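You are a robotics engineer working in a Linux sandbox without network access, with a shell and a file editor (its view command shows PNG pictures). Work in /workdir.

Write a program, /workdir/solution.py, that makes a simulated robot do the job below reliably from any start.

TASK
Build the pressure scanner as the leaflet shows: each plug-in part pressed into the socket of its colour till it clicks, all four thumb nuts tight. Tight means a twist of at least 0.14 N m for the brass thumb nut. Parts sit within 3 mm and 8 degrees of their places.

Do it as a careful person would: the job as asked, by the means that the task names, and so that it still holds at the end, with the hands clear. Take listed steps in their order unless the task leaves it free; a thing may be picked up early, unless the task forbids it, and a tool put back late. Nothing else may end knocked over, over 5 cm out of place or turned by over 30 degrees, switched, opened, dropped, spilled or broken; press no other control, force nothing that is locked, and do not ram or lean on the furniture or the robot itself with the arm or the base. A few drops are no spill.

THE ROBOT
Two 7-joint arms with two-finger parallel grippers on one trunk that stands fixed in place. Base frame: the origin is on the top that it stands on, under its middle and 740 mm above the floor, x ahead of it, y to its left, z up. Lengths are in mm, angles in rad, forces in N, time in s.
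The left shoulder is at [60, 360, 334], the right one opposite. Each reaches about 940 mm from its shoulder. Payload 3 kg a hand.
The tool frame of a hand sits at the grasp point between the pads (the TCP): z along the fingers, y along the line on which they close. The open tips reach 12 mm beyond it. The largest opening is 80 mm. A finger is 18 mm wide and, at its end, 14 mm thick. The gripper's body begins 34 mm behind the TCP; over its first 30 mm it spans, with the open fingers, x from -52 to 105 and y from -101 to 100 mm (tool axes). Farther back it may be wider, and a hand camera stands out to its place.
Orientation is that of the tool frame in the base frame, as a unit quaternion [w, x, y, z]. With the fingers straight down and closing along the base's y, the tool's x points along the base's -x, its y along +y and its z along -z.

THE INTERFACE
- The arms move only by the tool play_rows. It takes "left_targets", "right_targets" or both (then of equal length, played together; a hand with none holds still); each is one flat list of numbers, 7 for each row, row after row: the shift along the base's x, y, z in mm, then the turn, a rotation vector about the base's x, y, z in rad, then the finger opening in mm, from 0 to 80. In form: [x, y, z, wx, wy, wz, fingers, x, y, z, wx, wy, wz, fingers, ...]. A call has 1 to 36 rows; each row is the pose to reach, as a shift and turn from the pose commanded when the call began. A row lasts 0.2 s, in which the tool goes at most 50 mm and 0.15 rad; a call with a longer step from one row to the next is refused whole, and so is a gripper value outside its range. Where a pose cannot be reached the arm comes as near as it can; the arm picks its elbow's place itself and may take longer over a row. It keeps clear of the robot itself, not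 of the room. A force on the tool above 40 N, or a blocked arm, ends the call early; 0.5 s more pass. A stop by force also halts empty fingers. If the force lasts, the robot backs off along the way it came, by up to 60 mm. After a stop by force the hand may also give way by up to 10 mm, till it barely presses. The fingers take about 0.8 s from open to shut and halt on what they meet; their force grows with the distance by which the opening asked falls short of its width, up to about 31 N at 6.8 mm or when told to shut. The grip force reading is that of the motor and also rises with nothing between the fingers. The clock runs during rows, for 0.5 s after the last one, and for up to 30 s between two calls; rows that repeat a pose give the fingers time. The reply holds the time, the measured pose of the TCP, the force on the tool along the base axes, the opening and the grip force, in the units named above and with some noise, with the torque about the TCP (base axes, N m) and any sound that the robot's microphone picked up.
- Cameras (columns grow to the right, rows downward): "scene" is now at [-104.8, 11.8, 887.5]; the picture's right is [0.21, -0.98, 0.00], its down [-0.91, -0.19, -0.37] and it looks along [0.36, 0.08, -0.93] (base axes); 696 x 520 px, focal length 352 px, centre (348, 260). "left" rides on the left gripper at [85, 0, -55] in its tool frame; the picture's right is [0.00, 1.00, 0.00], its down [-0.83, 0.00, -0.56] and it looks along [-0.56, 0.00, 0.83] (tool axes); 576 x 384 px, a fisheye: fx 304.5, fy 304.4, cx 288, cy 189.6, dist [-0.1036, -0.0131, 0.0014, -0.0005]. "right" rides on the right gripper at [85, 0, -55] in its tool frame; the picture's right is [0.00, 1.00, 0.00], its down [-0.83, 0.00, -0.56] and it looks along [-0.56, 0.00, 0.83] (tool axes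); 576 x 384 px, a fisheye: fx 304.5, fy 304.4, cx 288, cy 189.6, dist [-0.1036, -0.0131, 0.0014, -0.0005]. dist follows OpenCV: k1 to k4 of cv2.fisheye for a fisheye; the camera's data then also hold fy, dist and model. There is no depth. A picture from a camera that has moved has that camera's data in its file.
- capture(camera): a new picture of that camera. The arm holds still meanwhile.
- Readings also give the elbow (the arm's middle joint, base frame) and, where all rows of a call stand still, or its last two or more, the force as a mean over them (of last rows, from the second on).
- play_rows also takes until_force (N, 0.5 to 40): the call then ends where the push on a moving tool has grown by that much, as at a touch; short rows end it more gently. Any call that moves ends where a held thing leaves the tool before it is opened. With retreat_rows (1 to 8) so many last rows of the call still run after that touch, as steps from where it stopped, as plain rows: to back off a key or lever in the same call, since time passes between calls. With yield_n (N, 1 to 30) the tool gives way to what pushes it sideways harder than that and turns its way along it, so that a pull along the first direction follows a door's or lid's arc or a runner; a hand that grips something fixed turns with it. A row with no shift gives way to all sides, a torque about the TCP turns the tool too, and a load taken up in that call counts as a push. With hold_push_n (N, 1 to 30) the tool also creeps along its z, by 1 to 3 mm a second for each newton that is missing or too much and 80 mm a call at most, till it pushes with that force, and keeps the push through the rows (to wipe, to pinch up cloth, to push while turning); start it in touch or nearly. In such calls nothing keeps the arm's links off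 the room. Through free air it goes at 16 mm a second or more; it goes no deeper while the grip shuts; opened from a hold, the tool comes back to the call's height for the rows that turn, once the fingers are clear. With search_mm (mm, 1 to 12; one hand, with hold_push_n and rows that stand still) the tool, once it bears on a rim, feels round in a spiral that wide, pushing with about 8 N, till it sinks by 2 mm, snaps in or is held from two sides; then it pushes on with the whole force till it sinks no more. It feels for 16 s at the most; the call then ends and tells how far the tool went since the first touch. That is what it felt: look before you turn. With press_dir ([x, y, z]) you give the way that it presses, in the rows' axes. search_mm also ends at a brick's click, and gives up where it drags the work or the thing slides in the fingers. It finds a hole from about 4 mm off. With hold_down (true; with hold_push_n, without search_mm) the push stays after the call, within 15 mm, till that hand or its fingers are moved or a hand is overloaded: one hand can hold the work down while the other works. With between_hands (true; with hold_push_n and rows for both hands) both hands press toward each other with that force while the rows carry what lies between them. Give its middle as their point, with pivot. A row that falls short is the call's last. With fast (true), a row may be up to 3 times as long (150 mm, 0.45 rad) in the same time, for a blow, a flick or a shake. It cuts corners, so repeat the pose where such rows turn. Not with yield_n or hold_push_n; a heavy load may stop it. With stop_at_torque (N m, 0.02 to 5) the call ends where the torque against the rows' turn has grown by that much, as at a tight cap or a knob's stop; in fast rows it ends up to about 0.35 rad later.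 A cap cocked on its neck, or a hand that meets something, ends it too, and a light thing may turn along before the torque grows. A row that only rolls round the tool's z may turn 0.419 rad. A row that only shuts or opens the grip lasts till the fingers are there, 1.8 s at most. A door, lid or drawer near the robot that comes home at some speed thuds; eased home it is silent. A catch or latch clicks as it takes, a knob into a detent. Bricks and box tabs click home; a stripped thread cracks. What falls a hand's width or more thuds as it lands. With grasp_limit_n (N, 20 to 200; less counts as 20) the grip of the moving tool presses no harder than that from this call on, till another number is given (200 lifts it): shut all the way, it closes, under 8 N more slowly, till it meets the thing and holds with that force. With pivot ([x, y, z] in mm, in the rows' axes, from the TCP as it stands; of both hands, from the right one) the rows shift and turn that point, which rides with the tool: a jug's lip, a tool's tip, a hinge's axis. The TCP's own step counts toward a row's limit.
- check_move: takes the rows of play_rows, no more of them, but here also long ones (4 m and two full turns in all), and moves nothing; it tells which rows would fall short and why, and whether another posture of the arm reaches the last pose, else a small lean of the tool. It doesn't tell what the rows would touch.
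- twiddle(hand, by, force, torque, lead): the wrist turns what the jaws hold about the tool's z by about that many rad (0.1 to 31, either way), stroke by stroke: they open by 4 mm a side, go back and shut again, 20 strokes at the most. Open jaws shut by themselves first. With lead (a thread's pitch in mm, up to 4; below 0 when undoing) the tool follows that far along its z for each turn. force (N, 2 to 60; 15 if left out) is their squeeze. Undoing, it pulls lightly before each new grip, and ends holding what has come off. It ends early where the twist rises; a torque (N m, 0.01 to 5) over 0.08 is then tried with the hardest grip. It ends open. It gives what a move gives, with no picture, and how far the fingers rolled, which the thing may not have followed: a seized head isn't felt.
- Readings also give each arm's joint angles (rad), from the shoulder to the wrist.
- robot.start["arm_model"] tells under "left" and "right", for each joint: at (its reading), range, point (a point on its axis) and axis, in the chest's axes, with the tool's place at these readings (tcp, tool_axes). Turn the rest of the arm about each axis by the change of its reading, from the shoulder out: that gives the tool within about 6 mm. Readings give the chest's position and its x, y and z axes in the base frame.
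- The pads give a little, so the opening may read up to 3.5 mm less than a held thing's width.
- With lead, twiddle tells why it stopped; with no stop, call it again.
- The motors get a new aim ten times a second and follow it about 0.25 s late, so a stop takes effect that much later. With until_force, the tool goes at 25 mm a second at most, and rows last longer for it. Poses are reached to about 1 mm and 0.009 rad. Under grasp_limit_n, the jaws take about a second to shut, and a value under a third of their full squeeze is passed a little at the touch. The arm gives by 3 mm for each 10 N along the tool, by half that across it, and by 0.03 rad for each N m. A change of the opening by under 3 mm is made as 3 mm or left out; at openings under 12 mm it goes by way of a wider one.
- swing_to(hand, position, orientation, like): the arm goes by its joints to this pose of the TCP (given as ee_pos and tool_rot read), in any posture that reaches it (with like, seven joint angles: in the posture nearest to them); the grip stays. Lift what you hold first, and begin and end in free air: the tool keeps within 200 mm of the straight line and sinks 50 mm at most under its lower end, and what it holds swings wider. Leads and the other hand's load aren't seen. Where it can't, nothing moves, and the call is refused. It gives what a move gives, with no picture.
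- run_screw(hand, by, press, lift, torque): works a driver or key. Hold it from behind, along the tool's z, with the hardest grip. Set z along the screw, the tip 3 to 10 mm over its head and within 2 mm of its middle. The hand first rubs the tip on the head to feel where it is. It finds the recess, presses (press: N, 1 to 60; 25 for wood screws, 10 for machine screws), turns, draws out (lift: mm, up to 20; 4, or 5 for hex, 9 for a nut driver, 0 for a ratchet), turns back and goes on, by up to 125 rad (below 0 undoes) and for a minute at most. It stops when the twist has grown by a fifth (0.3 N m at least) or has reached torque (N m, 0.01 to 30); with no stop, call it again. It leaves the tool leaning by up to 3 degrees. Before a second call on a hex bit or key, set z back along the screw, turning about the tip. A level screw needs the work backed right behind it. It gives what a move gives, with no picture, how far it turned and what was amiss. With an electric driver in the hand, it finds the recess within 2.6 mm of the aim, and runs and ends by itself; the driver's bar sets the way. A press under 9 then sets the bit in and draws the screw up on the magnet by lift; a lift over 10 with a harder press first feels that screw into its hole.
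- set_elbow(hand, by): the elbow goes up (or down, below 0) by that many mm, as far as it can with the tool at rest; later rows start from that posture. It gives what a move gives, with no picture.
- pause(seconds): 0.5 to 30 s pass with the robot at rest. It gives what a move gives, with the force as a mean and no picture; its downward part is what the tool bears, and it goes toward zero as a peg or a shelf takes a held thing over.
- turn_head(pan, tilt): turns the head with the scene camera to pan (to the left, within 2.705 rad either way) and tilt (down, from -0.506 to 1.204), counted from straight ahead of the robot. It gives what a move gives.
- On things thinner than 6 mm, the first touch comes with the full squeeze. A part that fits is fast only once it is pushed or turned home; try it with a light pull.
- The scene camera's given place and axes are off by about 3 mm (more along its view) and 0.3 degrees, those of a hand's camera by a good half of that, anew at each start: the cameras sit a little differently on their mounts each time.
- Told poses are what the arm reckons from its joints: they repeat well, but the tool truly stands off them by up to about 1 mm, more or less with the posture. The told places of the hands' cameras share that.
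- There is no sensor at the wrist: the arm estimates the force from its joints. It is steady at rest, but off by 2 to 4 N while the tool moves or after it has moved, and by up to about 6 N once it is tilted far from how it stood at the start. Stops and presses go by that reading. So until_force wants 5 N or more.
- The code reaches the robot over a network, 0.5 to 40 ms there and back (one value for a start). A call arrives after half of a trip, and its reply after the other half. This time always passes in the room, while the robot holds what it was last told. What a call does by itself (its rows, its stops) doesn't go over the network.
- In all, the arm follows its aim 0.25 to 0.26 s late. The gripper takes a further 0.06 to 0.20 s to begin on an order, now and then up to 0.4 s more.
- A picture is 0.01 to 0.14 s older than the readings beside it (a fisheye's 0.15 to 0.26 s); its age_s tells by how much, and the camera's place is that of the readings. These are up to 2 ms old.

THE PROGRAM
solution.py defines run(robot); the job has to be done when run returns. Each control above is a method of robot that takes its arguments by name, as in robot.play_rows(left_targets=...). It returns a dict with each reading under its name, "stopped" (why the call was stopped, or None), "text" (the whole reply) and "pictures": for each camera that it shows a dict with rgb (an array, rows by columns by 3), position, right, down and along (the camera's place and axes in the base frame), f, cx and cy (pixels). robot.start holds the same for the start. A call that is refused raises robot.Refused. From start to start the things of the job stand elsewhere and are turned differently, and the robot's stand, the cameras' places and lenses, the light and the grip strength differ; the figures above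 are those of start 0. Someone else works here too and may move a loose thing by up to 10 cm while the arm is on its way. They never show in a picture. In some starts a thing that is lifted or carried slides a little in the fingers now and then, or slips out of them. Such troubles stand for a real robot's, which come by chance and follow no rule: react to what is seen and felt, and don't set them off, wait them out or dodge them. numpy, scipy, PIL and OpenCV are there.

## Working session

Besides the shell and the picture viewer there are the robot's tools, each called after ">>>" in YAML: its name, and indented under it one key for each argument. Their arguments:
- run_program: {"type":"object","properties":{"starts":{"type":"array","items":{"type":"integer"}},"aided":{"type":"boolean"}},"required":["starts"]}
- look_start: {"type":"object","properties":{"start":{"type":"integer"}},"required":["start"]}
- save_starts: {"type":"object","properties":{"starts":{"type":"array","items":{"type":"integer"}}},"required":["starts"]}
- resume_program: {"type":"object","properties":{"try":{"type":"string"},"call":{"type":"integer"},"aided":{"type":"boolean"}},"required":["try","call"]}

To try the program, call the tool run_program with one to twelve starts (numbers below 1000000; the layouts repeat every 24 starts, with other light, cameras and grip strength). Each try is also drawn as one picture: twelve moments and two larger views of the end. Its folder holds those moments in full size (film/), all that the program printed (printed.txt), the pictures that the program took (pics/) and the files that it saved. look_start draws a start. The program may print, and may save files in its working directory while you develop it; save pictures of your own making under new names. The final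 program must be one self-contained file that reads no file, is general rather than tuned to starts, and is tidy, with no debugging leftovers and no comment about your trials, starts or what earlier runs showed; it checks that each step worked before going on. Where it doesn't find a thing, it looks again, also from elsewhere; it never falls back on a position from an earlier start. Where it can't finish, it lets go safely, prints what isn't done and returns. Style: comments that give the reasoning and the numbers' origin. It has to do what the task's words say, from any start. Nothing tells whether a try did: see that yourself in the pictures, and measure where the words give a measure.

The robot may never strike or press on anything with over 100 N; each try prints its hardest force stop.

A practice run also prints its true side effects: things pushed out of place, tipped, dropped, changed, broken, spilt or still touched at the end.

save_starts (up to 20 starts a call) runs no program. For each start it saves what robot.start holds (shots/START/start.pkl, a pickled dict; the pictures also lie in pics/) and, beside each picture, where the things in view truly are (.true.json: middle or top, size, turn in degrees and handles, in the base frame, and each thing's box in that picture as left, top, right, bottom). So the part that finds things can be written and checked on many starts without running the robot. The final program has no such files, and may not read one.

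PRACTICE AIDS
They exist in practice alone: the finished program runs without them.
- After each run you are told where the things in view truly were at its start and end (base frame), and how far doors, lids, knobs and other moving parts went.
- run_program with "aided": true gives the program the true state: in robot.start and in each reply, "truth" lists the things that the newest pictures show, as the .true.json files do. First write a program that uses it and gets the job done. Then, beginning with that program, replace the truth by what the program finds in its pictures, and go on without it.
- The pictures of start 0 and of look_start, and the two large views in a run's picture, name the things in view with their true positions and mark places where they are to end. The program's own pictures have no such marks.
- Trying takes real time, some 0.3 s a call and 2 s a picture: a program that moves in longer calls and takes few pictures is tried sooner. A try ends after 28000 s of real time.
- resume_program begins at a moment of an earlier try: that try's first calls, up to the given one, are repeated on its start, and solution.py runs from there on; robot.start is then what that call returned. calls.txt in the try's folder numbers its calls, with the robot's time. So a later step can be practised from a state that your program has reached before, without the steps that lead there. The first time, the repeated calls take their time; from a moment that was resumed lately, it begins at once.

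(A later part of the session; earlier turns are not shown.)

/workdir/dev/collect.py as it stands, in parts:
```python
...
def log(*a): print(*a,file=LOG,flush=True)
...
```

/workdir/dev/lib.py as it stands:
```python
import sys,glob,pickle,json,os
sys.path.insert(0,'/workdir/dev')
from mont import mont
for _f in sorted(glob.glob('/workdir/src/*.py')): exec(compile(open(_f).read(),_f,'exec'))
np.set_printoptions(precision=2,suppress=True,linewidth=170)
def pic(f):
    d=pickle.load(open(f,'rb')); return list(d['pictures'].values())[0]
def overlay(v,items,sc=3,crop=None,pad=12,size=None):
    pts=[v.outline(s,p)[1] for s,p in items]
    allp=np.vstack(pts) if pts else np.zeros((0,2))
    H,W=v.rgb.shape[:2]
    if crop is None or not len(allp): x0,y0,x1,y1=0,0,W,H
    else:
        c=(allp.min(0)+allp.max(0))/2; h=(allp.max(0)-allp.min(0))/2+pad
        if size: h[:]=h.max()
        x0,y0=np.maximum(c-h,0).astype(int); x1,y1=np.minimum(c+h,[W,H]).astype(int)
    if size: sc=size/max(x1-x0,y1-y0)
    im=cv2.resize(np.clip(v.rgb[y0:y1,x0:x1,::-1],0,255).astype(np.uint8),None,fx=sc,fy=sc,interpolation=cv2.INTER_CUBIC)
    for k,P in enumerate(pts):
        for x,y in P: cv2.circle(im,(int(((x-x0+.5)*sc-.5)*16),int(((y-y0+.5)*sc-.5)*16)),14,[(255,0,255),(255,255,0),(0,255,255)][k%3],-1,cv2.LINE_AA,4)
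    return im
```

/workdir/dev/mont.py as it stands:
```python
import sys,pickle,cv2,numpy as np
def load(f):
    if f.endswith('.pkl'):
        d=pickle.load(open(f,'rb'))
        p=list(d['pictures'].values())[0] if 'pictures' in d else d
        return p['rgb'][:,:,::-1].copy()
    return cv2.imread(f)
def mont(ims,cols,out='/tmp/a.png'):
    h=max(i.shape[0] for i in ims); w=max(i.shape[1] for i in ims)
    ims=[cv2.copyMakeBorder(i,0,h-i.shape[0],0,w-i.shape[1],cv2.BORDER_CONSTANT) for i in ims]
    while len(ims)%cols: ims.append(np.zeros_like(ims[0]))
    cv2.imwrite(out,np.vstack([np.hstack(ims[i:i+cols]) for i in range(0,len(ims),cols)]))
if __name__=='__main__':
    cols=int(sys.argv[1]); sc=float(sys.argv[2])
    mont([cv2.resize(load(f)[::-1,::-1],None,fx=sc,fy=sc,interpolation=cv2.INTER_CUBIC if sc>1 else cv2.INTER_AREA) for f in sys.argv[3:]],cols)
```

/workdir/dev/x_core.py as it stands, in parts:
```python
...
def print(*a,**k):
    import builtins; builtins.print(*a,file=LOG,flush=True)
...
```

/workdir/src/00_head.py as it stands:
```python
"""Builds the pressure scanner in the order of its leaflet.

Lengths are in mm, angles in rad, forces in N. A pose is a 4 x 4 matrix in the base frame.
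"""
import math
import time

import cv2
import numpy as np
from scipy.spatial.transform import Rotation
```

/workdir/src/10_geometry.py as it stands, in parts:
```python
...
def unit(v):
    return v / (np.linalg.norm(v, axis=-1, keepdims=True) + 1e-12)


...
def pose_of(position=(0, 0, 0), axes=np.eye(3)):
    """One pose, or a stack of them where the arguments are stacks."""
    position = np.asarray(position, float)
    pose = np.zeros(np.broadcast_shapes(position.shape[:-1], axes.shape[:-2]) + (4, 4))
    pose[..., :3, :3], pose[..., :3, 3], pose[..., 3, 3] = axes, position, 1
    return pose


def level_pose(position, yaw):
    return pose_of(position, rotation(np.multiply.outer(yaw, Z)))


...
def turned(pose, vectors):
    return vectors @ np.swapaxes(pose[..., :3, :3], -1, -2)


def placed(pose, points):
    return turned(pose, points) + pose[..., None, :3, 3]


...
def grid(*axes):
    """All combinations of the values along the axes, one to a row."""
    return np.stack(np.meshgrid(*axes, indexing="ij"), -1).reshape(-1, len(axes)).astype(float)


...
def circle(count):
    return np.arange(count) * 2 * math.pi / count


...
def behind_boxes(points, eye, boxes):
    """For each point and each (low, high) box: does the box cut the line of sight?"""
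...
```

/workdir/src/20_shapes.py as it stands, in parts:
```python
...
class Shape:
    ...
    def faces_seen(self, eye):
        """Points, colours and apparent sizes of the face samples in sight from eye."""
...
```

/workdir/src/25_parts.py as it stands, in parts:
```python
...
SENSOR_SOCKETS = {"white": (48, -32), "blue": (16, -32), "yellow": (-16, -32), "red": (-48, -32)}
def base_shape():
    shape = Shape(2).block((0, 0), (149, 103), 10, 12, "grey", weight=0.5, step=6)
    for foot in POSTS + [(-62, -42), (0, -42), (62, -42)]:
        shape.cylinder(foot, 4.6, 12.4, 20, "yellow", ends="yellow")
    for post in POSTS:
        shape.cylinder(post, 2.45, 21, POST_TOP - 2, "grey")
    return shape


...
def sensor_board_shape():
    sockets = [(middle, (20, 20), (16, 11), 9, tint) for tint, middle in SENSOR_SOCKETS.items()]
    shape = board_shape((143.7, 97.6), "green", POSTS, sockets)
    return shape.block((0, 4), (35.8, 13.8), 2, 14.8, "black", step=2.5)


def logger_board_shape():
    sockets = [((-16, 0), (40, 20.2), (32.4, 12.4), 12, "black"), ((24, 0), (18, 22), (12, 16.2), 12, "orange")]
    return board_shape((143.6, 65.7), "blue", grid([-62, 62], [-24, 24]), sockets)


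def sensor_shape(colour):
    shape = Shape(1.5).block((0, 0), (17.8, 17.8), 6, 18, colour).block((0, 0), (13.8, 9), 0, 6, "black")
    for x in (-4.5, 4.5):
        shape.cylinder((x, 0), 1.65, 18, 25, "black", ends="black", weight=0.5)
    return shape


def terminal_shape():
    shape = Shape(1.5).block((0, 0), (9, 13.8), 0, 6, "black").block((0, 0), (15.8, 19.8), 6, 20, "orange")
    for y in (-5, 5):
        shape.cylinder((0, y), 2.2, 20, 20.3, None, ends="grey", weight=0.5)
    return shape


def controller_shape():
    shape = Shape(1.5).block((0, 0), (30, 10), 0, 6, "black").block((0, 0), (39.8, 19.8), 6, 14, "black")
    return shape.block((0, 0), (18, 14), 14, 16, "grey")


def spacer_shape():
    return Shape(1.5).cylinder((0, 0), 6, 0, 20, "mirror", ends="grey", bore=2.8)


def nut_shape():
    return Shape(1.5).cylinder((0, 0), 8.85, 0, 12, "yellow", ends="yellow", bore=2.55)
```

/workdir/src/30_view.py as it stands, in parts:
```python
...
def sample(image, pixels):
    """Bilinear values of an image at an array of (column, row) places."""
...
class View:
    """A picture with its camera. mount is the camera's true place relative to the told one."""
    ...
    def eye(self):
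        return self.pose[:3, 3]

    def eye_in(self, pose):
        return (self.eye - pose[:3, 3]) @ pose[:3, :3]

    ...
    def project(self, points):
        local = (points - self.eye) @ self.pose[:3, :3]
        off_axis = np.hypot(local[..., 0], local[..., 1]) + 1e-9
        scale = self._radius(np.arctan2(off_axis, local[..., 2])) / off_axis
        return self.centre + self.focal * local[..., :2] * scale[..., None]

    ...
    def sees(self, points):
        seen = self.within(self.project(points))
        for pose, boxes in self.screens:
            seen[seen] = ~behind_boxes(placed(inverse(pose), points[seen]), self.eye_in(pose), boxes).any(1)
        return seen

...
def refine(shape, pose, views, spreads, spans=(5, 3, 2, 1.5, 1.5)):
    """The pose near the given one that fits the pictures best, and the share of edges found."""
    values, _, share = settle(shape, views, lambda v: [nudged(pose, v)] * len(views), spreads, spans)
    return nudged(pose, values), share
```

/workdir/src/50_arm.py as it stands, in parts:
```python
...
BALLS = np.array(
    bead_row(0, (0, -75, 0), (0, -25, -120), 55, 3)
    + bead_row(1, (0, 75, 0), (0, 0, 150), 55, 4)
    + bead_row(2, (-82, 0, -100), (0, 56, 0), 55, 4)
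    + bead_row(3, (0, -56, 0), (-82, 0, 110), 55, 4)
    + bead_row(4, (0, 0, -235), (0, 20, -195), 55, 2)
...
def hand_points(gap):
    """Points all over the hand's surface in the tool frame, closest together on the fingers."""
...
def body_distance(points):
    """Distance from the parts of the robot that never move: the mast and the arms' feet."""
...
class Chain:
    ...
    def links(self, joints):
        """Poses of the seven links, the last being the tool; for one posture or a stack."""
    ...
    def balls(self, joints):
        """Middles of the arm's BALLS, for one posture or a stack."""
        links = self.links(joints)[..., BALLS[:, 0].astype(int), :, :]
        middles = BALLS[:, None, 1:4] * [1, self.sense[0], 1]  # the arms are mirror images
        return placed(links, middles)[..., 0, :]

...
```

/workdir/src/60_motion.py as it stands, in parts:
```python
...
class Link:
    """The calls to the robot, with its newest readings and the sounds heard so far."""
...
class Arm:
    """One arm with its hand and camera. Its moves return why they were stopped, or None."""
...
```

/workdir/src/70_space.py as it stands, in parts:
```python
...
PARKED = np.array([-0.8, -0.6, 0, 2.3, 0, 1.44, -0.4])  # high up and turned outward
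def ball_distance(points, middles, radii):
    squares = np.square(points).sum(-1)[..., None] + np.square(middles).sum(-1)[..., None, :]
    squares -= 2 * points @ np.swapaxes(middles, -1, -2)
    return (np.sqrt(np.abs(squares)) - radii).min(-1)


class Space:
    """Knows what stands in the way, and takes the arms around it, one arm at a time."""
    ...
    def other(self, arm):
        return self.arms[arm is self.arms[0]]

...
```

```bash
cd /workdir && python3 - <<'E'
import re
s=open('src/30_view.py').read()
s+='''

# The free rim of a finger's dark pad as the hand camera sees it, in the tool frame, hand open.
PAD_OUTLINE = np.array([[9.56, 43, 13.4], [9.56, 48.7, 13.4], [9.56, 48.7, -5.14],
                        [-9.56, 48.7, -5.14], [-9.56, 43, -5.14]])


def find_mount(views):
    """How a hand camera sits off its told place, from where its pictures show the open pads."""
    brightness = np.mean([view.rgb.mean(2) for view in views], 0)  # the background averages out
    view, points, normals = views[0], [], []
    for side in (-1, 1):
        corners = placed(view.tool, PAD_OUTLINE * [1, side, 1])
        for start, end in zip(corners, corners[1:]):
            points += list(np.linspace(start, end, 14)[2:-2])
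            normals += [side * unit(view.project(end) - view.project(start))[::-1] * [1, -1]] * 10
    shift = np.zeros(3)
    for step, width in ((0.8, 2), (0.25, 1), (0.06, 0.7)):
        shifts = shift + step * grid(*[np.arange(-8, 9)] * 3)
        pixels = view.project(np.array(points) - turned(view.told, shifts)[:, None])
        contrast = np.subtract(*(sample(brightness, pixels + out * np.array(normals)) for out in (width, -width)))
        shift = shifts[np.arcsinh(contrast / 20).sum(1).argmax()]
    return pose_of(shift)
'''
open('src/30_view.py','w').write(s)
E
cat >> dev/lib.py <<'E'
RUNS={int(d.split('start')[1]):d for d in sorted(glob.glob('/workdir/runs/02[1-3]_start*')) if os.path.exists(d+'/truth.pkl')}
_m={}
def raw(f):
    r=pickle.load(open(f,'rb')); side=list(r['pictures'])[0]; return r,side
def mounts(d):
    if d not in _m:
        if not os.path.exists(d+'/mounts.pk'):
            rs=[raw(f) for f in sorted(glob.glob(d+'/survey*.pkl'))]
            pickle.dump({s:find_mount([View(r['pictures'][s],gap=80) for r,k in rs if k==s]) for s in('left','right')},open(d+'/mounts.pk','wb'))
        _m[d]=pickle.load(open(d+'/mounts.pk','rb'))
    return _m[d]
def view(f):
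    r,side=raw(f); return View(r['pictures'][side],mounts(os.path.dirname(f))[side],r['gap'])
def truth_of(d):
    out=[]
    for f in sorted(glob.glob(d+'/survey*.pkl')):
        for t in raw(f)[0]['truth']:
            if not any(t['name']==u['name'] and np.linalg.norm(np.subtract(t['centre'],u['centre']))<5 for u in out): out.append(t)
    return out
E
cat > /tmp/t.py <<'E'
exec(open('/workdir/dev/lib.py').read())
ims=[]
for s,d in RUNS.items():
    t0=time.time(); m=mounts(d); T=truth_of(d); b=[t for t in T if t['name']=='scanner base'][0]
    own=[t for t in T if any(w in t['name'] for w in('pressure','spacer','thumb nut','controller mod','terminal','sensor board','logger'))]
    oth=[t for t in T if t not in own and t is not b]
    print(s,m['left'][:3,3],m['right'][:3,3],len(own),b['centre'],'own dy',min(t['centre'][1] for t in own)-b['centre'][1],max(t['centre'][1] for t in own)-b['centre'][1],'other',min([(t['centre'][1]-b['centre'][1],t['name'],t['foot_top_z'][1]) for t in oth if t['name']!='leaflet'],default=None))
    v=view(d+'/survey1.pkl'); im=cv2.resize(v.rgb[...,::-1].astype(np.uint8),None,fx=3,fy=3,interpolation=cv2.INTER_CUBIC)
    for sd in(-1,1): cv2.polylines(im,[((v.project(placed(v.tool,PAD_OUTLINE*[1,sd,1]))+.5)*3-.5).round().astype(np.int32)],False,(255,0,255),1)
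    if s<3: ims.append(np.hstack([im[750:1020,390:600],im[750:1020,1130:1340]]))
mont(ims,3)
print(T[3])
E
python3 /tmp/t.py
```

```text
11 [0.38 0.06 0.55] [-0.06 -1.04 -0.36] 15 [279.0, 128.0, 28.0] own dy -462.0 199.0 other None
0 [-0.19  0.43  3.87] [ 0.49 -0.61 -0.06] 15 [299.0, -36.0, 28.0] own dy -272.0 367.0 other None
1 [-2.89  1.78  1.72] [ 0.49 -0.55  1.18] 15 [300.0, -80.0, 28.0] own dy -364.0 295.0 other None
10 [-0.44  0.19  1.18] [-0.49 -0.98 -1.29] 15 [314.0, -175.0, 28.0] own dy -382.0 347.0 other None
12 [1.41 0.8  0.49] [ 0.86  0.55 -1.79] 15 [312.0, 76.0, 28.0] own dy -422.0 247.0 other None
2 [ 0.31  0.12 -1.73] [-0.86  0.61 -1.11] 15 [280.0, -84.0, 28.0] own dy -364.0 254.0 other None
3 [-0.19 -0.74 -2.89] [-1.66  0.    2.46] 15 [300.0, -75.0, 28.0] own dy -379.0 319.0 other None
4 [0.   0.13 2.22] [0.99 0.86 1.47] 15 [336.0, 13.0, 28.0] own dy -331.0 270.0 other None
5 [1.47 1.66 0.49] [-0.13 -0.36  1.12] 15 [344.0, -33.0, 28.0] own dy -433.0 267.0 other None
6 [ 0.38  1.17 -0.62] [-0.55 -0.37  0.43] 15 [370.0, 48.0, 28.0] own dy -372.0 221.0 other None
7 [ 1.17 -1.3   1.71] [1.47 1.3  1.91] 15 [265.0, 48.0, 28.0] own dy -379.0 212.0 other None
8 [ 0.8   1.91 -2.21] [ 0.19 -0.55 -2.21] 15 [330.0, -21.0, 28.0] own dy -450.0 240.0 other None
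9 [ 1.11  1.98 -1.22] [-0.31  0.74 -3.07] 15 [291.0, 15.0, 28.0] own dy -380.0 292.0 other None
{'name': 'steel spacer', 'centre': [139.0, -224.0, 10.0], 'size': [12.0, 12.0, 20.0], 'yaw': -22.0, 'tilt': 0, 'foot_top_z': [0.0, 20.0]}
```

View /tmp/a.png

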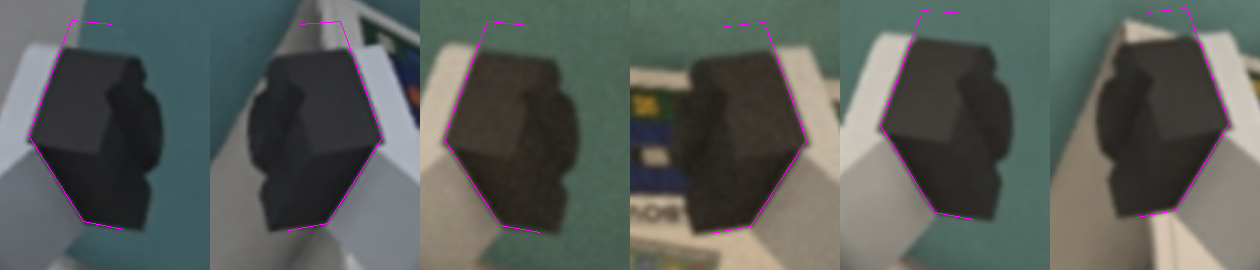

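```bash
cd /workdir && cat > /tmp/t.py <<'E'
exec(open('/workdir/dev/lib.py').read())
zs=[];sets=[]
for s,d in RUNS.items():
  for side,ks in(('right',range(4)),('left',range(4,7))):
    vs=[view(d+f'/survey{k}.pkl') for k in ks]; B=np.mean([v.rgb.mean(2) for v in vs],0); v=vs[0]; Zs=np.arange(7,14,.02); sc=0
    for sd in(-1,1):
        P=grid([9.56],sd*np.linspace(43,47.5,10),Zs).reshape(10,-1,3); px=v.project(placed(v.tool,P))
        sc=sc+(sample(B,px-[0,.7])-sample(B,px+[0,.7])).sum(0)
    zs.append(Zs[sc.argmax()]); sets.append(([View(raw(d+f'/survey{k}.pkl')[0]['pictures'][side],gap=80) for k in ks],mounts(d)[side][:3,3]))
print(np.array(zs),np.mean(zs),np.std(zs))
PAD_OUTLINE[:2,2]=np.mean(zs)
new=np.array([find_mount(v)[:3,3] for v,_ in sets]); old=np.array([m for _,m in sets])
print(new.mean(0),new.std(0),old.mean(0),old.std(0),(new-old).std(0))
E
python3 /tmp/t.py
```

```text
[8.8  8.86 8.9  8.96 8.78 8.84 8.86 8.98 8.68 8.86 8.76 8.62 8.78 8.68 8.68 8.86 8.9  8.52 8.76 8.76 8.74 8.74 8.64 8.74 8.64 8.66] 8.769230769230731 0.10929575531637542
[0.14 0.33 0.11] [0.96 0.94 1.77] [0.14 0.3  0.09] [0.97 0.93 1.77] [0.03 0.05 0.04]
```

```bash
cd /workdir && sed -i 's/43, 13.4\], \[9.56, 48.7, 13.4\]/43, 8.77], [9.56, 48.7, 8.77]/' src/30_view.py && rm runs/*/mounts.pk && python3 - <<'E'
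s=open('src/25_parts.py').read()
s=s.replace('(149, 103), 10, 12,','(149, 103), 11, 13,').replace('4.6, 12.4, 20,','4.6, 13.4, 21,').replace('2.45, 21, POST','2.45, 22, POST')
open('src/25_parts.py','w').write(s)
E
cat >> dev/lib.py <<'E'
def short(n):
    return {'scanner base':'base','sensor board':'sensor board','logger board':'logger board','brass thumb nut':'nut','steel spacer':'spacer','controller module':'controller','terminal block':'terminal'}.get(n,n.split()[0])
E
cat > /tmp/t.py <<'E'
exec(open('/workdir/dev/lib.py').read())
SH={'base':base_shape(),'sensor board':sensor_board_shape(),'logger board':logger_board_shape(),'nut':nut_shape(),'spacer':spacer_shape(),'controller':controller_shape(),'terminal':terminal_shape(),**{c:sensor_shape(c) for c in SENSOR_SOCKETS}}
import collections
D=collections.defaultdict(list); tabs={}
def feat(rgb):
    L=np.log(rgb+6); return np.stack([L[...,0]-L[...,1],L[...,2]-L[...,1],np.log(rgb.max(-1)+6)],-1)
for s,d in RUNS.items():
    T=truth_of(d); ref={}
    for side,k in(('right',1),('left',5)):
        F=feat(view(d+f'/survey{k}.pkl').rgb[20:250,100:480]).reshape(-1,3); m=np.median(F,0); m=np.median(F[np.abs(F-m)[:,:2].max(1)<.1],0); ref[side]=m
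    print(s,ref)
    for f in glob.glob(d+'/*_[ab].pkl'):
        v=view(f); side=raw(f)[1]; F=feat(v.rgb)-ref[side]
        for t in raw(f)[0]['truth']:
            n=short(t['name'])
            if n in SH and t['tilt']<1 and np.linalg.norm(v.eye-t['centre'])<300:
                P=level_pose([*t['centre'][:2],t['foot_top_z'][0]],np.radians(t['yaw']))
                P,sh=refine(SH[n],P,[v],[1,1,.2,.001,.001,.02],(2,1.5))
                if sh<.3: continue
                pts,col,fa=SH[n].faces_seen(v.eye_in(P)); W=placed(P,pts); ok=v.sees(W)
                for c in set(col): 
                    x=sample(F.astype(np.float32),v.project(W[ok&(col==c)]))
                    if len(x): D[n+':'+c].append(x[np.random.choice(len(x),40)])
        px=np.random.rand(200,2)*[440,250]+[70,10]; D['all'].append(sample(F.astype(np.float32),px))
D={k:np.vstack(v) for k,v in D.items()}; pickle.dump(D,open('/tmp/col.pk','wb'))
for k in sorted(D): print(f'{k:22s}',len(D[k]),*np.percentile(D[k],[10,50,90],axis=0).T)
E
python3 /tmp/t.py
```

```text
11 {'right': array([-0.39,  0.  ,  4.8 ], dtype=float32), 'left': array([-0.34, -0.02,  4.75], dtype=float32)}
0 {'right': array([-0.35,  0.04,  4.72], dtype=float32), 'left': array([-0.28, -0.01,  4.75], dtype=float32)}
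1 {'right': array([-0.23, -0.13,  4.76], dtype=float32), 'left': array([-0.28, -0.06,  4.81], dtype=float32)}
10 {'right': array([-0.32, -0.03,  4.54], dtype=float32), 'left': array([-0.31, -0.03,  4.6 ], dtype=float32)}
12 {'right': array([-0.31, -0.08,  4.69], dtype=float32), 'left': array([-0.29, -0.05,  4.69], dtype=float32)}
2 {'right': array([-0.26, -0.07,  4.85], dtype=float32), 'left': array([-0.26, -0.07,  4.63], dtype=float32)}
3 {'right': array([-0.26, -0.04,  4.58], dtype=float32), 'left': array([-0.28, -0.04,  4.71], dtype=float32)}
4 {'right': array([-0.25, -0.05,  4.84], dtype=float32), 'left': array([-0.34, -0.02,  4.79], dtype=float32)}
5 {'right': array([-0.27, -0.05,  4.6 ], dtype=float32), 'left': array([-0.31, -0.02,  4.54], dtype=float32)}
6 {'right': array([-0.29, -0.04,  4.68], dtype=float32), 'left': array([-0.28, -0.05,  4.66], dtype=float32)}
7 {'right': array([-0.32, -0.02,  4.7 ], dtype=float32), 'left': array([-0.36, -0.  ,  4.62], dtype=float32)}
8 {'right': array([-0.35,  0.05,  4.74], dtype=float32), 'left': array([-0.31,  0.02,  4.88], dtype=float32)}
9 {'right': array([-0.3 , -0.05,  4.73], dtype=float32), 'left': array([-0.27, -0.06,  4.56], dtype=float32)}
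all                    29800 [-0.02  0.    0.32] [-0.02  0.    0.03] [-0.37 -0.06  0.16]
base:grey              3240 [0.3  0.32 0.35] [-0.06 -0.02  0.01] [-0.12  0.07  0.41]
base:yellow            3240 [0.39 0.47 0.52] [-0.83 -0.59 -0.23] [-0.51  0.02  0.48]
blue:black             1640 [-0.    0.16  0.26] [0.04 0.23 0.47] [-0.82 -0.47 -0.15]
blue:blue              1640 [-0.25 -0.06  0.05] [0.38 0.53 0.6 ] [-0.58 -0.13  0.12]
controller:black       1520 [0.1  0.32 0.41] [-0.29 -0.02  0.02] [-1.33 -0.86 -0.27]
controller:grey        1480 [0.33 0.34 0.35] [-0.08 -0.06 -0.02] [0.06 0.19 0.41]
logger board:black     880 [0.26 0.32 0.35] [0.   0.03 0.26] [-1.64 -0.85 -0.53]
logger board:blue      880 [0.09 0.17 0.33] [0.17 0.43 0.55] [-0.49 -0.19  0.03]
logger board:orange    760 [0.89 0.96 1.06] [-0.68 -0.49 -0.29] [-0.41  0.19  0.44]
nut:yellow             5560 [0.08 0.49 0.53] [-0.88 -0.79 -0.22] [-0.63  0.16  0.61]
red:black              1680 [0.16 0.56 1.  ] [-0.04  0.    0.03] [-0.84 -0.42 -0.05]
red:red                1680 [0.64 1.13 1.32] [-0.09 -0.05 -0.01] [-0.51 -0.1   0.22]
sensor board:black     480 [-0.05  0.31  0.33] [-0.25 -0.01  0.02] [-1.65 -0.74 -0.09]
sensor board:blue      600 [-0.42  0.01  0.1 ] [0.42 0.54 0.61] [-0.86 -0.3   0.21]
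sensor board:green     680 [-0.26 -0.12  0.18] [-0.34 -0.28 -0.16] [-0.59 -0.28 -0.09]
sensor board:red       560 [0.95 1.22 1.43] [-0.28 -0.07 -0.03] [-0.79 -0.14  0.27]
sensor board:white     600 [0.25 0.33 0.35] [-0.1  -0.04 -0.03] [-0.61  0.04  0.51]
sensor board:yellow    560 [0.39 0.48 0.52] [-1.45 -1.01 -0.76] [-0.76 -0.05  0.41]
spacer:grey            5880 [0.26 0.3  0.32] [-0.01  0.    0.02] [0.08 0.33 0.6 ]
spacer:mirror          5480 [-0.01  0.03  0.17] [-0.01  0.01  0.02] [-0.52 -0.3  -0.07]
terminal:black         720 [0.4  0.6  0.79] [-0.44 -0.25 -0.17] [-1.23 -0.76 -0.39]
terminal:grey          2000 [0.42 0.53 0.74] [-0.27 -0.12 -0.06] [0.16 0.34 0.51]
terminal:orange        2040 [0.68 0.92 0.99] [-0.68 -0.51 -0.26] [-0.34  0.29  0.49]
white:black            1680 [0.16 0.32 0.34] [-0.04 -0.02  0.02] [-0.81 -0.45  0.06]
white:white            1720 [0.25 0.32 0.34] [-0.05 -0.04 -0.02] [-0.26  0.18  0.41]
yellow:black           1680 [0.17 0.4  0.48] [-0.83 -0.35 -0.02] [-0.81 -0.41 -0.07]
yellow:yellow          1680 [0.36 0.46 0.49] [-1.21 -0.92 -0.51] [-0.37  0.16  0.37]
```

```bash
cd /workdir && cat > /tmp/t.py <<'E'
exec(open('/workdir/dev/lib.py').read())
ims=[]
for s,d in RUNS.items():
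    for f in sorted(glob.glob(d+'/*_[ab].pkl')):
        n=os.path.basename(f)
        if n[:4] in('scan','sens','logg'): continue
        r,side=raw(f); im=r['pictures'][side]['rgb'][190-36:190+36,288-36:288+36,::-1]
        im=cv2.resize(im,None,fx=1.5,fy=1.5,interpolation=cv2.INTER_CUBIC); cv2.putText(im,f'{s}{n[-5]}',(1,10),0,.35,(255,255,255)); ims.append((n[:3],s,n,im))
ims.sort(key=lambda x:x[:3]); print(len(ims)); mont([i[3] for i in ims],14)
E
python3 /tmp/t.py
```

```text
111
```

View /tmp/a.png

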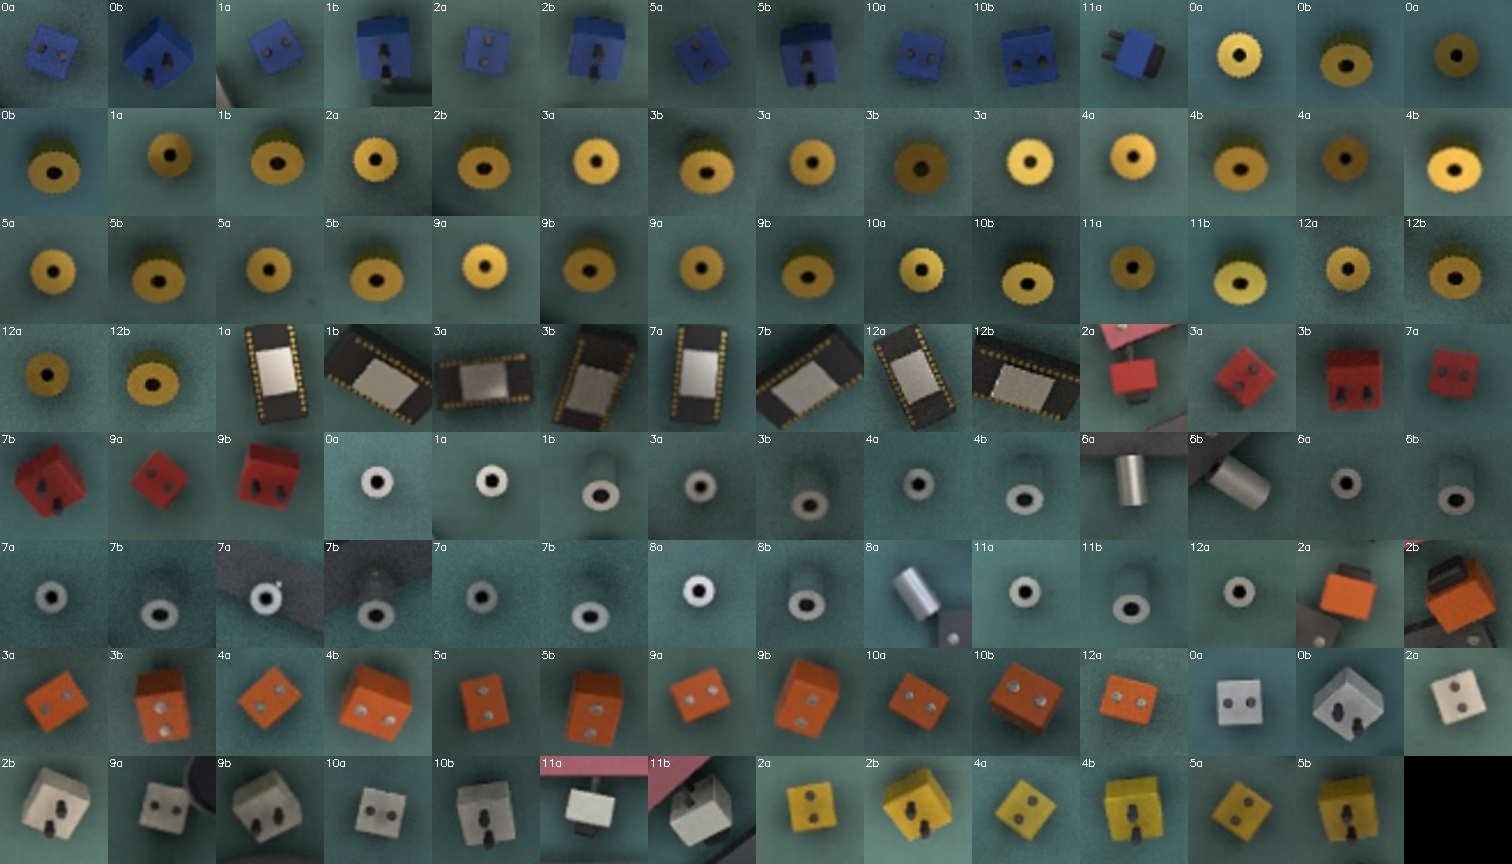

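```bash
cd /workdir && cat > /tmp/t.py <<'E'
exec(open('/workdir/dev/lib.py').read())
import re
st=pickle.load(open('shots/10/start.pkl','rb'))
class R: start=st
link=Link(R); A={s:Arm(link,s) for s in('right','left')}; sp=Space(list(A.values()))
def info(a,q):
    o=sp.other(a); b=a.chain.balls(q); T=a.chain.links(q)[-1]; h=placed(T,hand_points(80)); ob=o.chain.balls(PARKED); out=BALLS[:,0]>=2
    return [*T[:3,3],(body_distance(b)-BALLS[:,4])[out].min(),body_distance(h).min(),(ball_distance(b,ob,BALLS[:,4])-BALLS[:,4]).min(),ball_distance(h,ob,BALLS[:,4]).min(),(np.hypot(b[:,0],b[:,1])-BALLS[:,4]).min()]
ok=[]
for s,d in RUNS.items():
    for l in open(d+'/log.txt'):
        if l.startswith('SETBACK') and 'stopped' not in l:
            m=re.search(r'\] (.*) (left|right) (\[.*?\]) (\[.*?\])',l); a=A[m[2]]
            print(s,m[1][-12:],m[2],np.array(info(a,np.array(eval(m[3])))).round().astype(int),np.array(info(a,np.array(eval(m[4])))).round().astype(int))
        elif re.search('_[ab] ',l):
            m=re.search(r'(left|right) \[(.*)\]',l); ok.append(info(A[m[1]],np.array(m[2].split(),float)))
ok=np.array(ok)
for c in range(3,8): print(c); print(ok[np.argsort(ok[:,c])[:4]].round().astype(int))
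E
python3 /tmp/t.py
```

```text
0 finds no way left [ 289 -306   87   68   82   -1  119   79] [ 298 -301   84   90   92   18  131  101]
1 finds no way left [  74 -175  107  102   20   47   49   87] [ 213 -237   95  111   73   25   93  122]
1  for the arm left [ 215 -238  103  114   64   24   91  116] [ 186 -155   84   70   76   69   88   57]
1 finds no way left [ 104 -139  107   85   33   14   60   92] [ 115 -141  100   90   38   18   63   91]
1 finds no way left [  71 -109  109   50   62  -27   87   43] [ 112 -139  100   87   37   14   64   87]
12  for the arm right [158 158 143 109  54  15  21 112] [260 323 158 154  90  74  55 124]
12 finds no way left [ 259 -341   87   31   37  -36   63   61] [ 347 -301  126  120  133   35   96  100]
12 finds no way left [ 134 -190  107   98   17    6   50  112] [ 292 -275  126  116   93   20   71  102]
12 finds no way left [ 287 -305   87   68   79   -2   90   79] [ 298 -309   84   88  108   16  134  101]
12  for the arm left [131 -95 103  89  72  12  98  76] [ 298 -309   84   88  108   16  134  101]
2 finds no way left [ 190 -280  103   84   31   -8   67   98] [ 233 -267  119  127   76   34   73  119]
3 finds no way left [ 143 -180  106  108   28   16   55  117] [ 172 -166  108  128   54   37   68  130]
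3 finds no way left [ 197 -235  108  107   49   12   84  113] [ 238 -221  124  149   93   53   96  130]
3 finds no way right [208 242  83  85  29  13  59  83] [236 238  82 101  84  22 117 112]
4 finds no way left [ 111 -162  107   72   18    2   46   97] [ 125 -147   96   89   41   16   64   89]
4 finds no way left [  78 -169  108  109   27   51   51   88] [ 132 -187  103  118   34   43   57  115]
5 finds no way left [  65 -139  106   61   23  -12   45   67] [ 102 -131  108   90   40   17   64   91]Traceback (most recent call last):
  File "/tmp/t.py", line 16, in <module>
    m=re.search(r'(left|right) \[(.*)\]',l); ok.append(info(A[m[1]],np.array(m[2].split(),float)))
                                                              ~^^^
TypeError: 'NoneType' object is not subscriptable
```

```bash
cd /workdir && cat > src/20_shapes.py <<'E'


# --------------------------------------------------------------------------------------- shapes

def even_directions(count):
    height = 1 - (2 * np.arange(count) + 1) / count
    angle, radius = np.arange(count) * math.pi * (3 - math.sqrt(5)), np.sqrt(1 - height ** 2)
    return np.column_stack([radius * np.cos(angle), radius * np.sin(angle), height])


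DIRECTIONS = even_directions(600)  # about 8 degrees apart


def inner(low, high, step):
    """The middles of equal pieces, each about step long."""
    count = max(1, round((high - low) / step))
    return low + (np.arange(count) + 0.5) * (high - low) / count


def spokes(radius, step):
    angles = circle(max(8, round(2 * math.pi * radius / step)))
    return np.column_stack([np.cos(angles), np.sin(angles), 0 * angles])


class Shape:
    """A rigid thing made of blocks and upright cylinders, sampled for matching with pictures.

    An edge sample holds a point, its tangent, the normals of the two faces that meet there,
    a radius (for the outline of a cylinder, which shifts with the point of view), the index
    of its solid and a weight. A face sample holds a point, its normal, its solid, the area
    that it counts for, and its shade when it faces up and when it faces sideways.
    """

    def __init__(self, step):
        self.step = step
        self.edges = np.zeros((0, 15))
        self.faces = np.zeros((0, 10))
        self.solids = np.zeros((0, 2, 3))

    def _add_edge(self, points, tangent, first, second, radius=0, weight=1):
        tail = np.array([radius, len(self.solids) - 1, weight], float)
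        rows = np.hstack(np.broadcast_arrays(points, tangent, first, second, tail))
        self.edges = np.vstack([self.edges, rows])

    def _add_face(self, points, normal, area, finish):
        if finish:
            shades = [list(SHADES).index(shade) for shade in FINISHES.get(finish, (finish, finish))]
            tail = np.tile([len(self.solids) - 1, area / len(points), *shades], (len(points), 1))
            self.faces = np.vstack([self.faces, np.hstack([*np.broadcast_arrays(points, normal), tail])])

    def block(self, middle, size, bottom, top, finish, weight=1, step=None):
        step = step or self.step
        ends = np.array([[middle[0] - size[0] / 2, middle[1] - size[1] / 2, bottom],
                         [middle[0] + size[0] / 2, middle[1] + size[1] / 2, top]])
        self.solids = np.concatenate([self.solids, ends[None]])
        thin = top - bottom < 2.5  # its lower edges blur into the upper ones
        axes = np.eye(3)
        for a, b, c in ((0, 1, 2), (1, 0, 2), (2, 0, 1)):
            for i, j in ((0, 0), (0, 1), (1, 0), (1, 1)):
                if not thin or (a != 2 and j == 1):
                    points = grid(inner(*ends[:, a], step), [ends[i, b]], [ends[j, c]]) @ axes[[a, b, c]]
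                    self._add_edge(points, axes[a], (2 * i - 1) * axes[b], (2 * j - 1) * axes[c], weight=weight)
            for i in (0, 1):
                if not thin or a == 2:
                    points = grid([ends[i, a]], *(inner(*ends[:, k], 1.5 * step) for k in (b, c))) @ axes[[a, b, c]]
                    area = np.prod(ends[1, [b, c]] - ends[0, [b, c]])
                    self._add_face(points, (2 * i - 1) * axes[a], weight * area, finish)
        return self

    def cylinder(self, middle, radius, bottom, top, finish, bore=0, weight=1, emphasis=1):
        """With emphasis, a small feature that tells which way round a thing is counts for more."""
        x, y = middle
        self.solids = np.concatenate([self.solids, [[[x - radius, y - radius, bottom], [x + radius, y + radius, top]]]])
        outward = spokes(radius, self.step)
        for height in inner(bottom, top, self.step):
            self._add_face([x, y, height] + radius * outward, outward,
                           emphasis * 2 * math.pi * radius * min(self.step, top - bottom), finish)
            for side in (-radius, radius):
                self._add_edge(np.array([[x, y, height]]), Z, Z, -Z, side, weight)
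        for height, normal in ((bottom, -Z), (top, Z)):
            self._add_edge([x, y, height] + radius * outward, np.cross(Z, outward), normal, outward, weight=weight)
            rings = np.vstack([r * spokes(r, self.step) for r in inner(bore, radius, self.step)])
            self._add_face([x, y, height] + rings, normal, emphasis * math.pi * (radius ** 2 - bore ** 2), finish)
            if bore:
                self.ring(middle, bore, height, normal, weight)
                self._add_face([x, y, height] + bore / 2 * spokes(0, 1), normal, 3 * math.pi * bore ** 2, "hole")
        return self

    def ring(self, middle, radius, height, normal=Z, weight=1):
        """A circle drawn on a face of the solid that was added last."""
        outward = spokes(radius, self.step)
        self._add_edge([*middle, height] + radius * outward, np.cross(Z, outward), normal, normal, weight=weight)
        return self

    def frame(self, middle, size, height, weight=1):
        """A rectangle drawn on top of the solid that was added last."""
        for a, along, across in ((0, X, Y), (1, Y, X)):
            for side in (-0.5, 0.5):
                run = inner(-size[a] / 2, size[a] / 2, self.step)
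                points = [*middle, height] + np.outer(run, along) + side * size[1 - a] * across
                self._add_edge(points, along, Z, Z, weight=weight)
        return self

    def joined(self, other, shift):
        """A new shape of this one and another, which is shifted but not turned."""
        edges, faces = other.edges.copy(), other.faces.copy()
        edges[:, :3] += shift
        faces[:, :3] += shift
        edges[:, 13] += len(self.solids)
        faces[:, 6] += len(self.solids)
        whole = Shape(self.step)
        whole.edges, whole.faces = np.vstack([self.edges, edges]), np.vstack([self.faces, faces])
        whole.solids = np.concatenate([self.solids, other.solids + shift])
        return whole

    def _unhidden(self, points, solid, eye):
        hidden = behind_boxes(points, eye, self.solids)
        hidden[np.arange(len(points)), solid.astype(int)] = False
        return ~hidden.any(1)

    def edges_seen(self, eye):
        """Points, tangents and weights of the edges in sight from eye (in the shape's frame)."""
        points, tangents = self.edges[:, :3], self.edges[:, 3:6]
        points = points + self.edges[:, 12:13] * unit(np.cross(tangents, eye - points))
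        sight = unit(eye - points)
        facing = np.maximum((sight * self.edges[:, 6:9]).sum(1), (sight * self.edges[:, 9:12]).sum(1))
        seen = facing > 0.12  # a face seen more nearly edge-on is too narrow to resolve
        seen[seen] = self._unhidden(points[seen], self.edges[seen, 13], eye)
        return points[seen], tangents[seen], self.edges[seen, 14]

    @functools.lru_cache(maxsize=None)
    def areas_seen(self, direction):
        """The apparent area of each face sample from one of the DIRECTIONS."""
        areas = self.faces[:, 7] * np.maximum(self.faces[:, 3:6] @ DIRECTIONS[direction], 0)
        seen = areas > 0
        areas[seen] *= self._unhidden(self.faces[seen, :3], self.faces[seen, 6], 1e4 * DIRECTIONS[direction])
        return areas

    @property
    def points(self):
        return self.edges[:, :3]

    @property
    def bounds(self):
        return np.array([self.solids[:, 0].min(0), self.solids[:, 1].max(0)])

    @property
    def middle(self):
        return self.bounds.mean(0)
E
cat > src/15_colours.py <<'E'


# -------------------------------------------------------------------------------------- colours
# Colours are taken relative to the teal table top, which cancels each camera's cast and the
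# light's strength. A shade is a range of log(red / green), of log(blue / green) and of log
# brightness; the ranges hold what the hand cameras show of the kit in light and in shadow.

ANY = (-9, 9)
SHADES = {
    "table": ((-0.15, 0.15), (-0.13, 0.13), ANY),
    "red": ((0.75, 9), (-0.24, 0.06), ANY),
    "pink": ((0.6, 1.3), (0.06, 0.4), ANY),
    "orange": ((0.7, 1.4), (-1.1, -0.24), ANY),
    "yellow": ((0.25, 0.68), (-9, -0.38), ANY),
    "olive": ((-0.1, 0.68), (-9, -0.2), ANY),
    "green": ((-0.6, 0.14), (-0.6, -0.14), ANY),
    "blue": ((-0.7, 0.36), (0.24, 9), ANY),
    "grey": ((0.17, 0.5), (-0.2, 0.14), (-0.9, 9)),
    "light": ((0.17, 0.62), (-0.2, 0.14), (-0.15, 9)),
    "black": ((0.15, 0.62), (-0.35, 0.2), (-9, -0.25)),
    "hole": (ANY, ANY, (-9, -0.6)),
    "mirror": (ANY, ANY, ANY),
}
# How a finish looks where it faces up and where it faces sideways: metal mirrors the table.
FINISHES = {"white": ("light", "grey"), "steel": ("light", "mirror"), "brass": ("yellow", "olive")}


def tones_of(rgb):
    red, green, blue = np.moveaxis(np.log(rgb + 6), -1, 0)  # the 6 calms the grain in black
    return np.stack([red - green, blue - green, np.maximum(np.maximum(red, green), blue)], -1)


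def table_tone(views):
    """The commonest tone in pictures that look down on the table."""
    tones = np.vstack([tones_of(view.rgb[20:250:3, 100:480:3]).reshape(-1, 3) for view in views])
    counts, reds, blues = np.histogram2d(*tones[:, :2].T, 50, [(-1, 1), (-1, 1)])
    i, j = np.unravel_index(cv2.blur(counts, (3, 3)).argmax(), counts.shape)
    return np.median(tones[np.abs(tones[:, :2] - [reds[i], blues[j]]).max(1) < 0.1], 0)


def likeness(tones, ranges):
    """From 1 well inside a shade's ranges down to 0 well outside."""
    low, high = np.array(ranges, np.float32).T
    depth = np.minimum(tones - low, high - tones) / np.array([0.1, 0.1, 0.3], np.float32)
    return np.clip(0.5 + depth, 0, 1).prod(-1)


def shades_of(rgb, table):
    """For each of the SHADES, a picture of how well each pixel has it."""
    tones = tones_of(rgb) - table
    # Brightness counts against the table close by, so that the arm's shadow does not matter.
    bare = likeness(tones, SHADES["table"])
    sums = cv2.resize(np.dstack([bare * tones[..., 2], bare]), None, fx=1 / 8, fy=1 / 8, interpolation=cv2.INTER_AREA)
    sums = cv2.GaussianBlur(sums, (0, 0), 3) + 0.05 * cv2.GaussianBlur(sums, (0, 0), 15)
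    tones[..., 2] -= cv2.resize(sums[..., 0] / (sums[..., 1] + 1e-6), bare.shape[::-1])
    shades = {name: likeness(tones, ranges) for name, ranges in SHADES.items()}
    shades["mirror"] /= 2  # a mirror may show anything, which speaks neither for it nor against it
    return shades
E
cat > src/25_parts.py <<'E'


# ---------------------------------------------------------------------------------------- parts
# All sizes were measured on the kit with the hand cameras. A part's frame has its origin under
# its middle, and its axes run like the base's once the part is in place.

POSTS = [(-62, 40), (62, 40), (62, -8), (-62, -8)]
POST_TOP = 55
SENSOR_SOCKETS = {"white": (48, -32), "blue": (16, -32), "yellow": (-16, -32), "red": (-48, -32)}


def base_shape():
    shape = Shape(2).block((0, 0), (149, 103), 11, 13, "white", weight=0.5, step=6)
    for foot in POSTS + [(-62, -42), (0, -42), (62, -42)]:
        shape.cylinder(foot, 4.6, 13.4, 21, "brass", emphasis=4)
    for post in POSTS:
        shape.cylinder(post, 2.45, 21.4, POST_TOP - 1, None)
    return shape


def board_shape(size, colour, holes, sockets):
    shape = Shape(1.5).block((0, 0), size, 0, 2, colour, weight=0.5, step=5)
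    for hole in holes:
        shape.ring(hole, 2.8, 2.2).ring(hole, 5.05, 2.2)
    for middle, outside, inside, top, finish in sockets:
        shape.block(middle, outside, 2, top, finish, step=2.5).frame(middle, inside, top, weight=0.5)
    return shape


def sensor_board_shape():
    sockets = [(middle, (20, 20), (16, 11), 9, colour) for colour, middle in SENSOR_SOCKETS.items()]
    shape = board_shape((143.7, 97.6), "green", POSTS, sockets)
    return shape.block((0, 4), (35.8, 13.8), 2, 14.8, "black", step=2.5)


def logger_board_shape():
    sockets = [((-16, 0), (40, 20.2), (32.4, 12.4), 12, "black"), ((24, 0), (18, 22), (12, 16.2), 12, "orange")]
    return board_shape((143.6, 65.7), "blue", grid([-62, 62], [-24, 24]), sockets)


def sensor_shape(colour):
    shape = Shape(1.5).block((0, 0), (17.8, 17.8), 6, 18, colour).block((0, 0), (13.8, 9), 0, 6, "black")
    for x in (-4.5, 4.5):
        shape.cylinder((x, 0), 1.8, 18, 24.5, "black", weight=0.5, emphasis=2)
    return shape


def terminal_shape():
    shape = Shape(1.5).block((0, 0), (9, 13.8), 0, 6, "black").block((0, 0), (15.8, 19.8), 6, 20, "orange")
    for y in (-5, 5):
        shape.cylinder((0, y), 2.2, 20, 20.4, "steel", weight=0.5)
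    return shape


def controller_shape():
    shape = Shape(1.5).block((0, 0), (30, 10), 0, 6, "black").block((0, 0), (39.8, 19.8), 6, 14, "black")
    return shape.block((0, 0), (18, 14), 14, 16, "steel")


def spacer_shape():
    return Shape(1.5).cylinder((0, 0), 6, 0, 20, "steel", bore=2.8)


def nut_shape():
    return Shape(1.5).cylinder((0, 0), 8.85, 0, 12, "brass", bore=2.55)
E
python3 - <<'E'
s=open('/workdir/src/00_head.py').read().replace('import math','import functools\nimport math'); open('/workdir/src/00_head.py','w').write(s)
E
cat > /tmp/t.py <<'E'
exec(open('/workdir/dev/lib.py').read())
PAL={'table':(90,90,20),'red':(0,0,255),'pink':(200,150,255),'orange':(0,140,255),'yellow':(0,255,255),'green':(0,200,0),'blue':(255,60,0),'light':(255,255,255),'black':(70,70,70)}
ims=[]
for s,k in((8,2),(1,3),(10,1)):
    d=RUNS[s]; vs=[view(d+f'/survey{k}.pkl') for k in range(4)]; tt=table_tone(vs); v=vs[k]; t0=time.time(); S=shades_of(v.rgb,tt); print(tt,time.time()-t0)
    ims+=[v.rgb[...,::-1].astype(np.uint8),np.clip(sum(S[n][...,None]*c for n,c in PAL.items()),0,255).astype(np.uint8)]
mont(ims,2)
for s,d in RUNS.items():
    vs=[view(d+f'/survey{k}.pkl') for k in range(4)]; t=(tones_of(vs[1].rgb)-table_tone(vs)); m=cv2.erode((t[...,0]>.55).astype(np.uint8),np.ones((15,15)))>0
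    print(s,*np.percentile(t[m],[2,50,98],axis=0).T)
E
python3 /tmp/t.py
```

```text
[-0.35  0.06  4.83] 0.13427996635437012
[-0.22 -0.13  4.79] 0.1132662296295166
[-0.32 -0.03  4.54] 0.1081244945526123
11 [0.79 0.82 0.9 ] [0.1  0.12 0.14] [-0.36  0.3   0.34]
0 [0.79 0.82 0.94] [0.1  0.12 0.16] [-0.38  0.26  0.3 ]
1 [0.77 0.8  0.9 ] [0.09 0.11 0.14] [-0.18  0.42  0.44]
10 [0.79 0.82 0.91] [0.1  0.12 0.14] [-0.27  0.42  0.47]
12 [0.78 0.81 0.96] [0.1  0.12 0.14] [-0.26  0.45  0.47]
2 [0.77 0.8  0.91] [0.1  0.11 0.13] [-0.19  0.44  0.46]
3 [0.78 0.81 0.93] [0.1  0.12 0.14] [-0.21  0.5   0.53]
4 [0.78 0.81 0.9 ] [0.1  0.12 0.13] [-0.19  0.42  0.43]
5 [0.78 0.82 0.92] [0.1  0.12 0.15] [-0.27  0.5   0.55]
6 [0.79 0.81 0.89] [0.1  0.11 0.13] [-0.22  0.42  0.44]
7 [0.79 0.82 0.91] [0.1  0.12 0.14] [-0.22  0.42  0.44]
8 [0.79 0.81 0.9 ] [0.1  0.12 0.15] [-0.43  0.25  0.27]
9 [0.79 0.82 0.91] [0.1  0.11 0.14] [-0.24  0.4   0.43]
```

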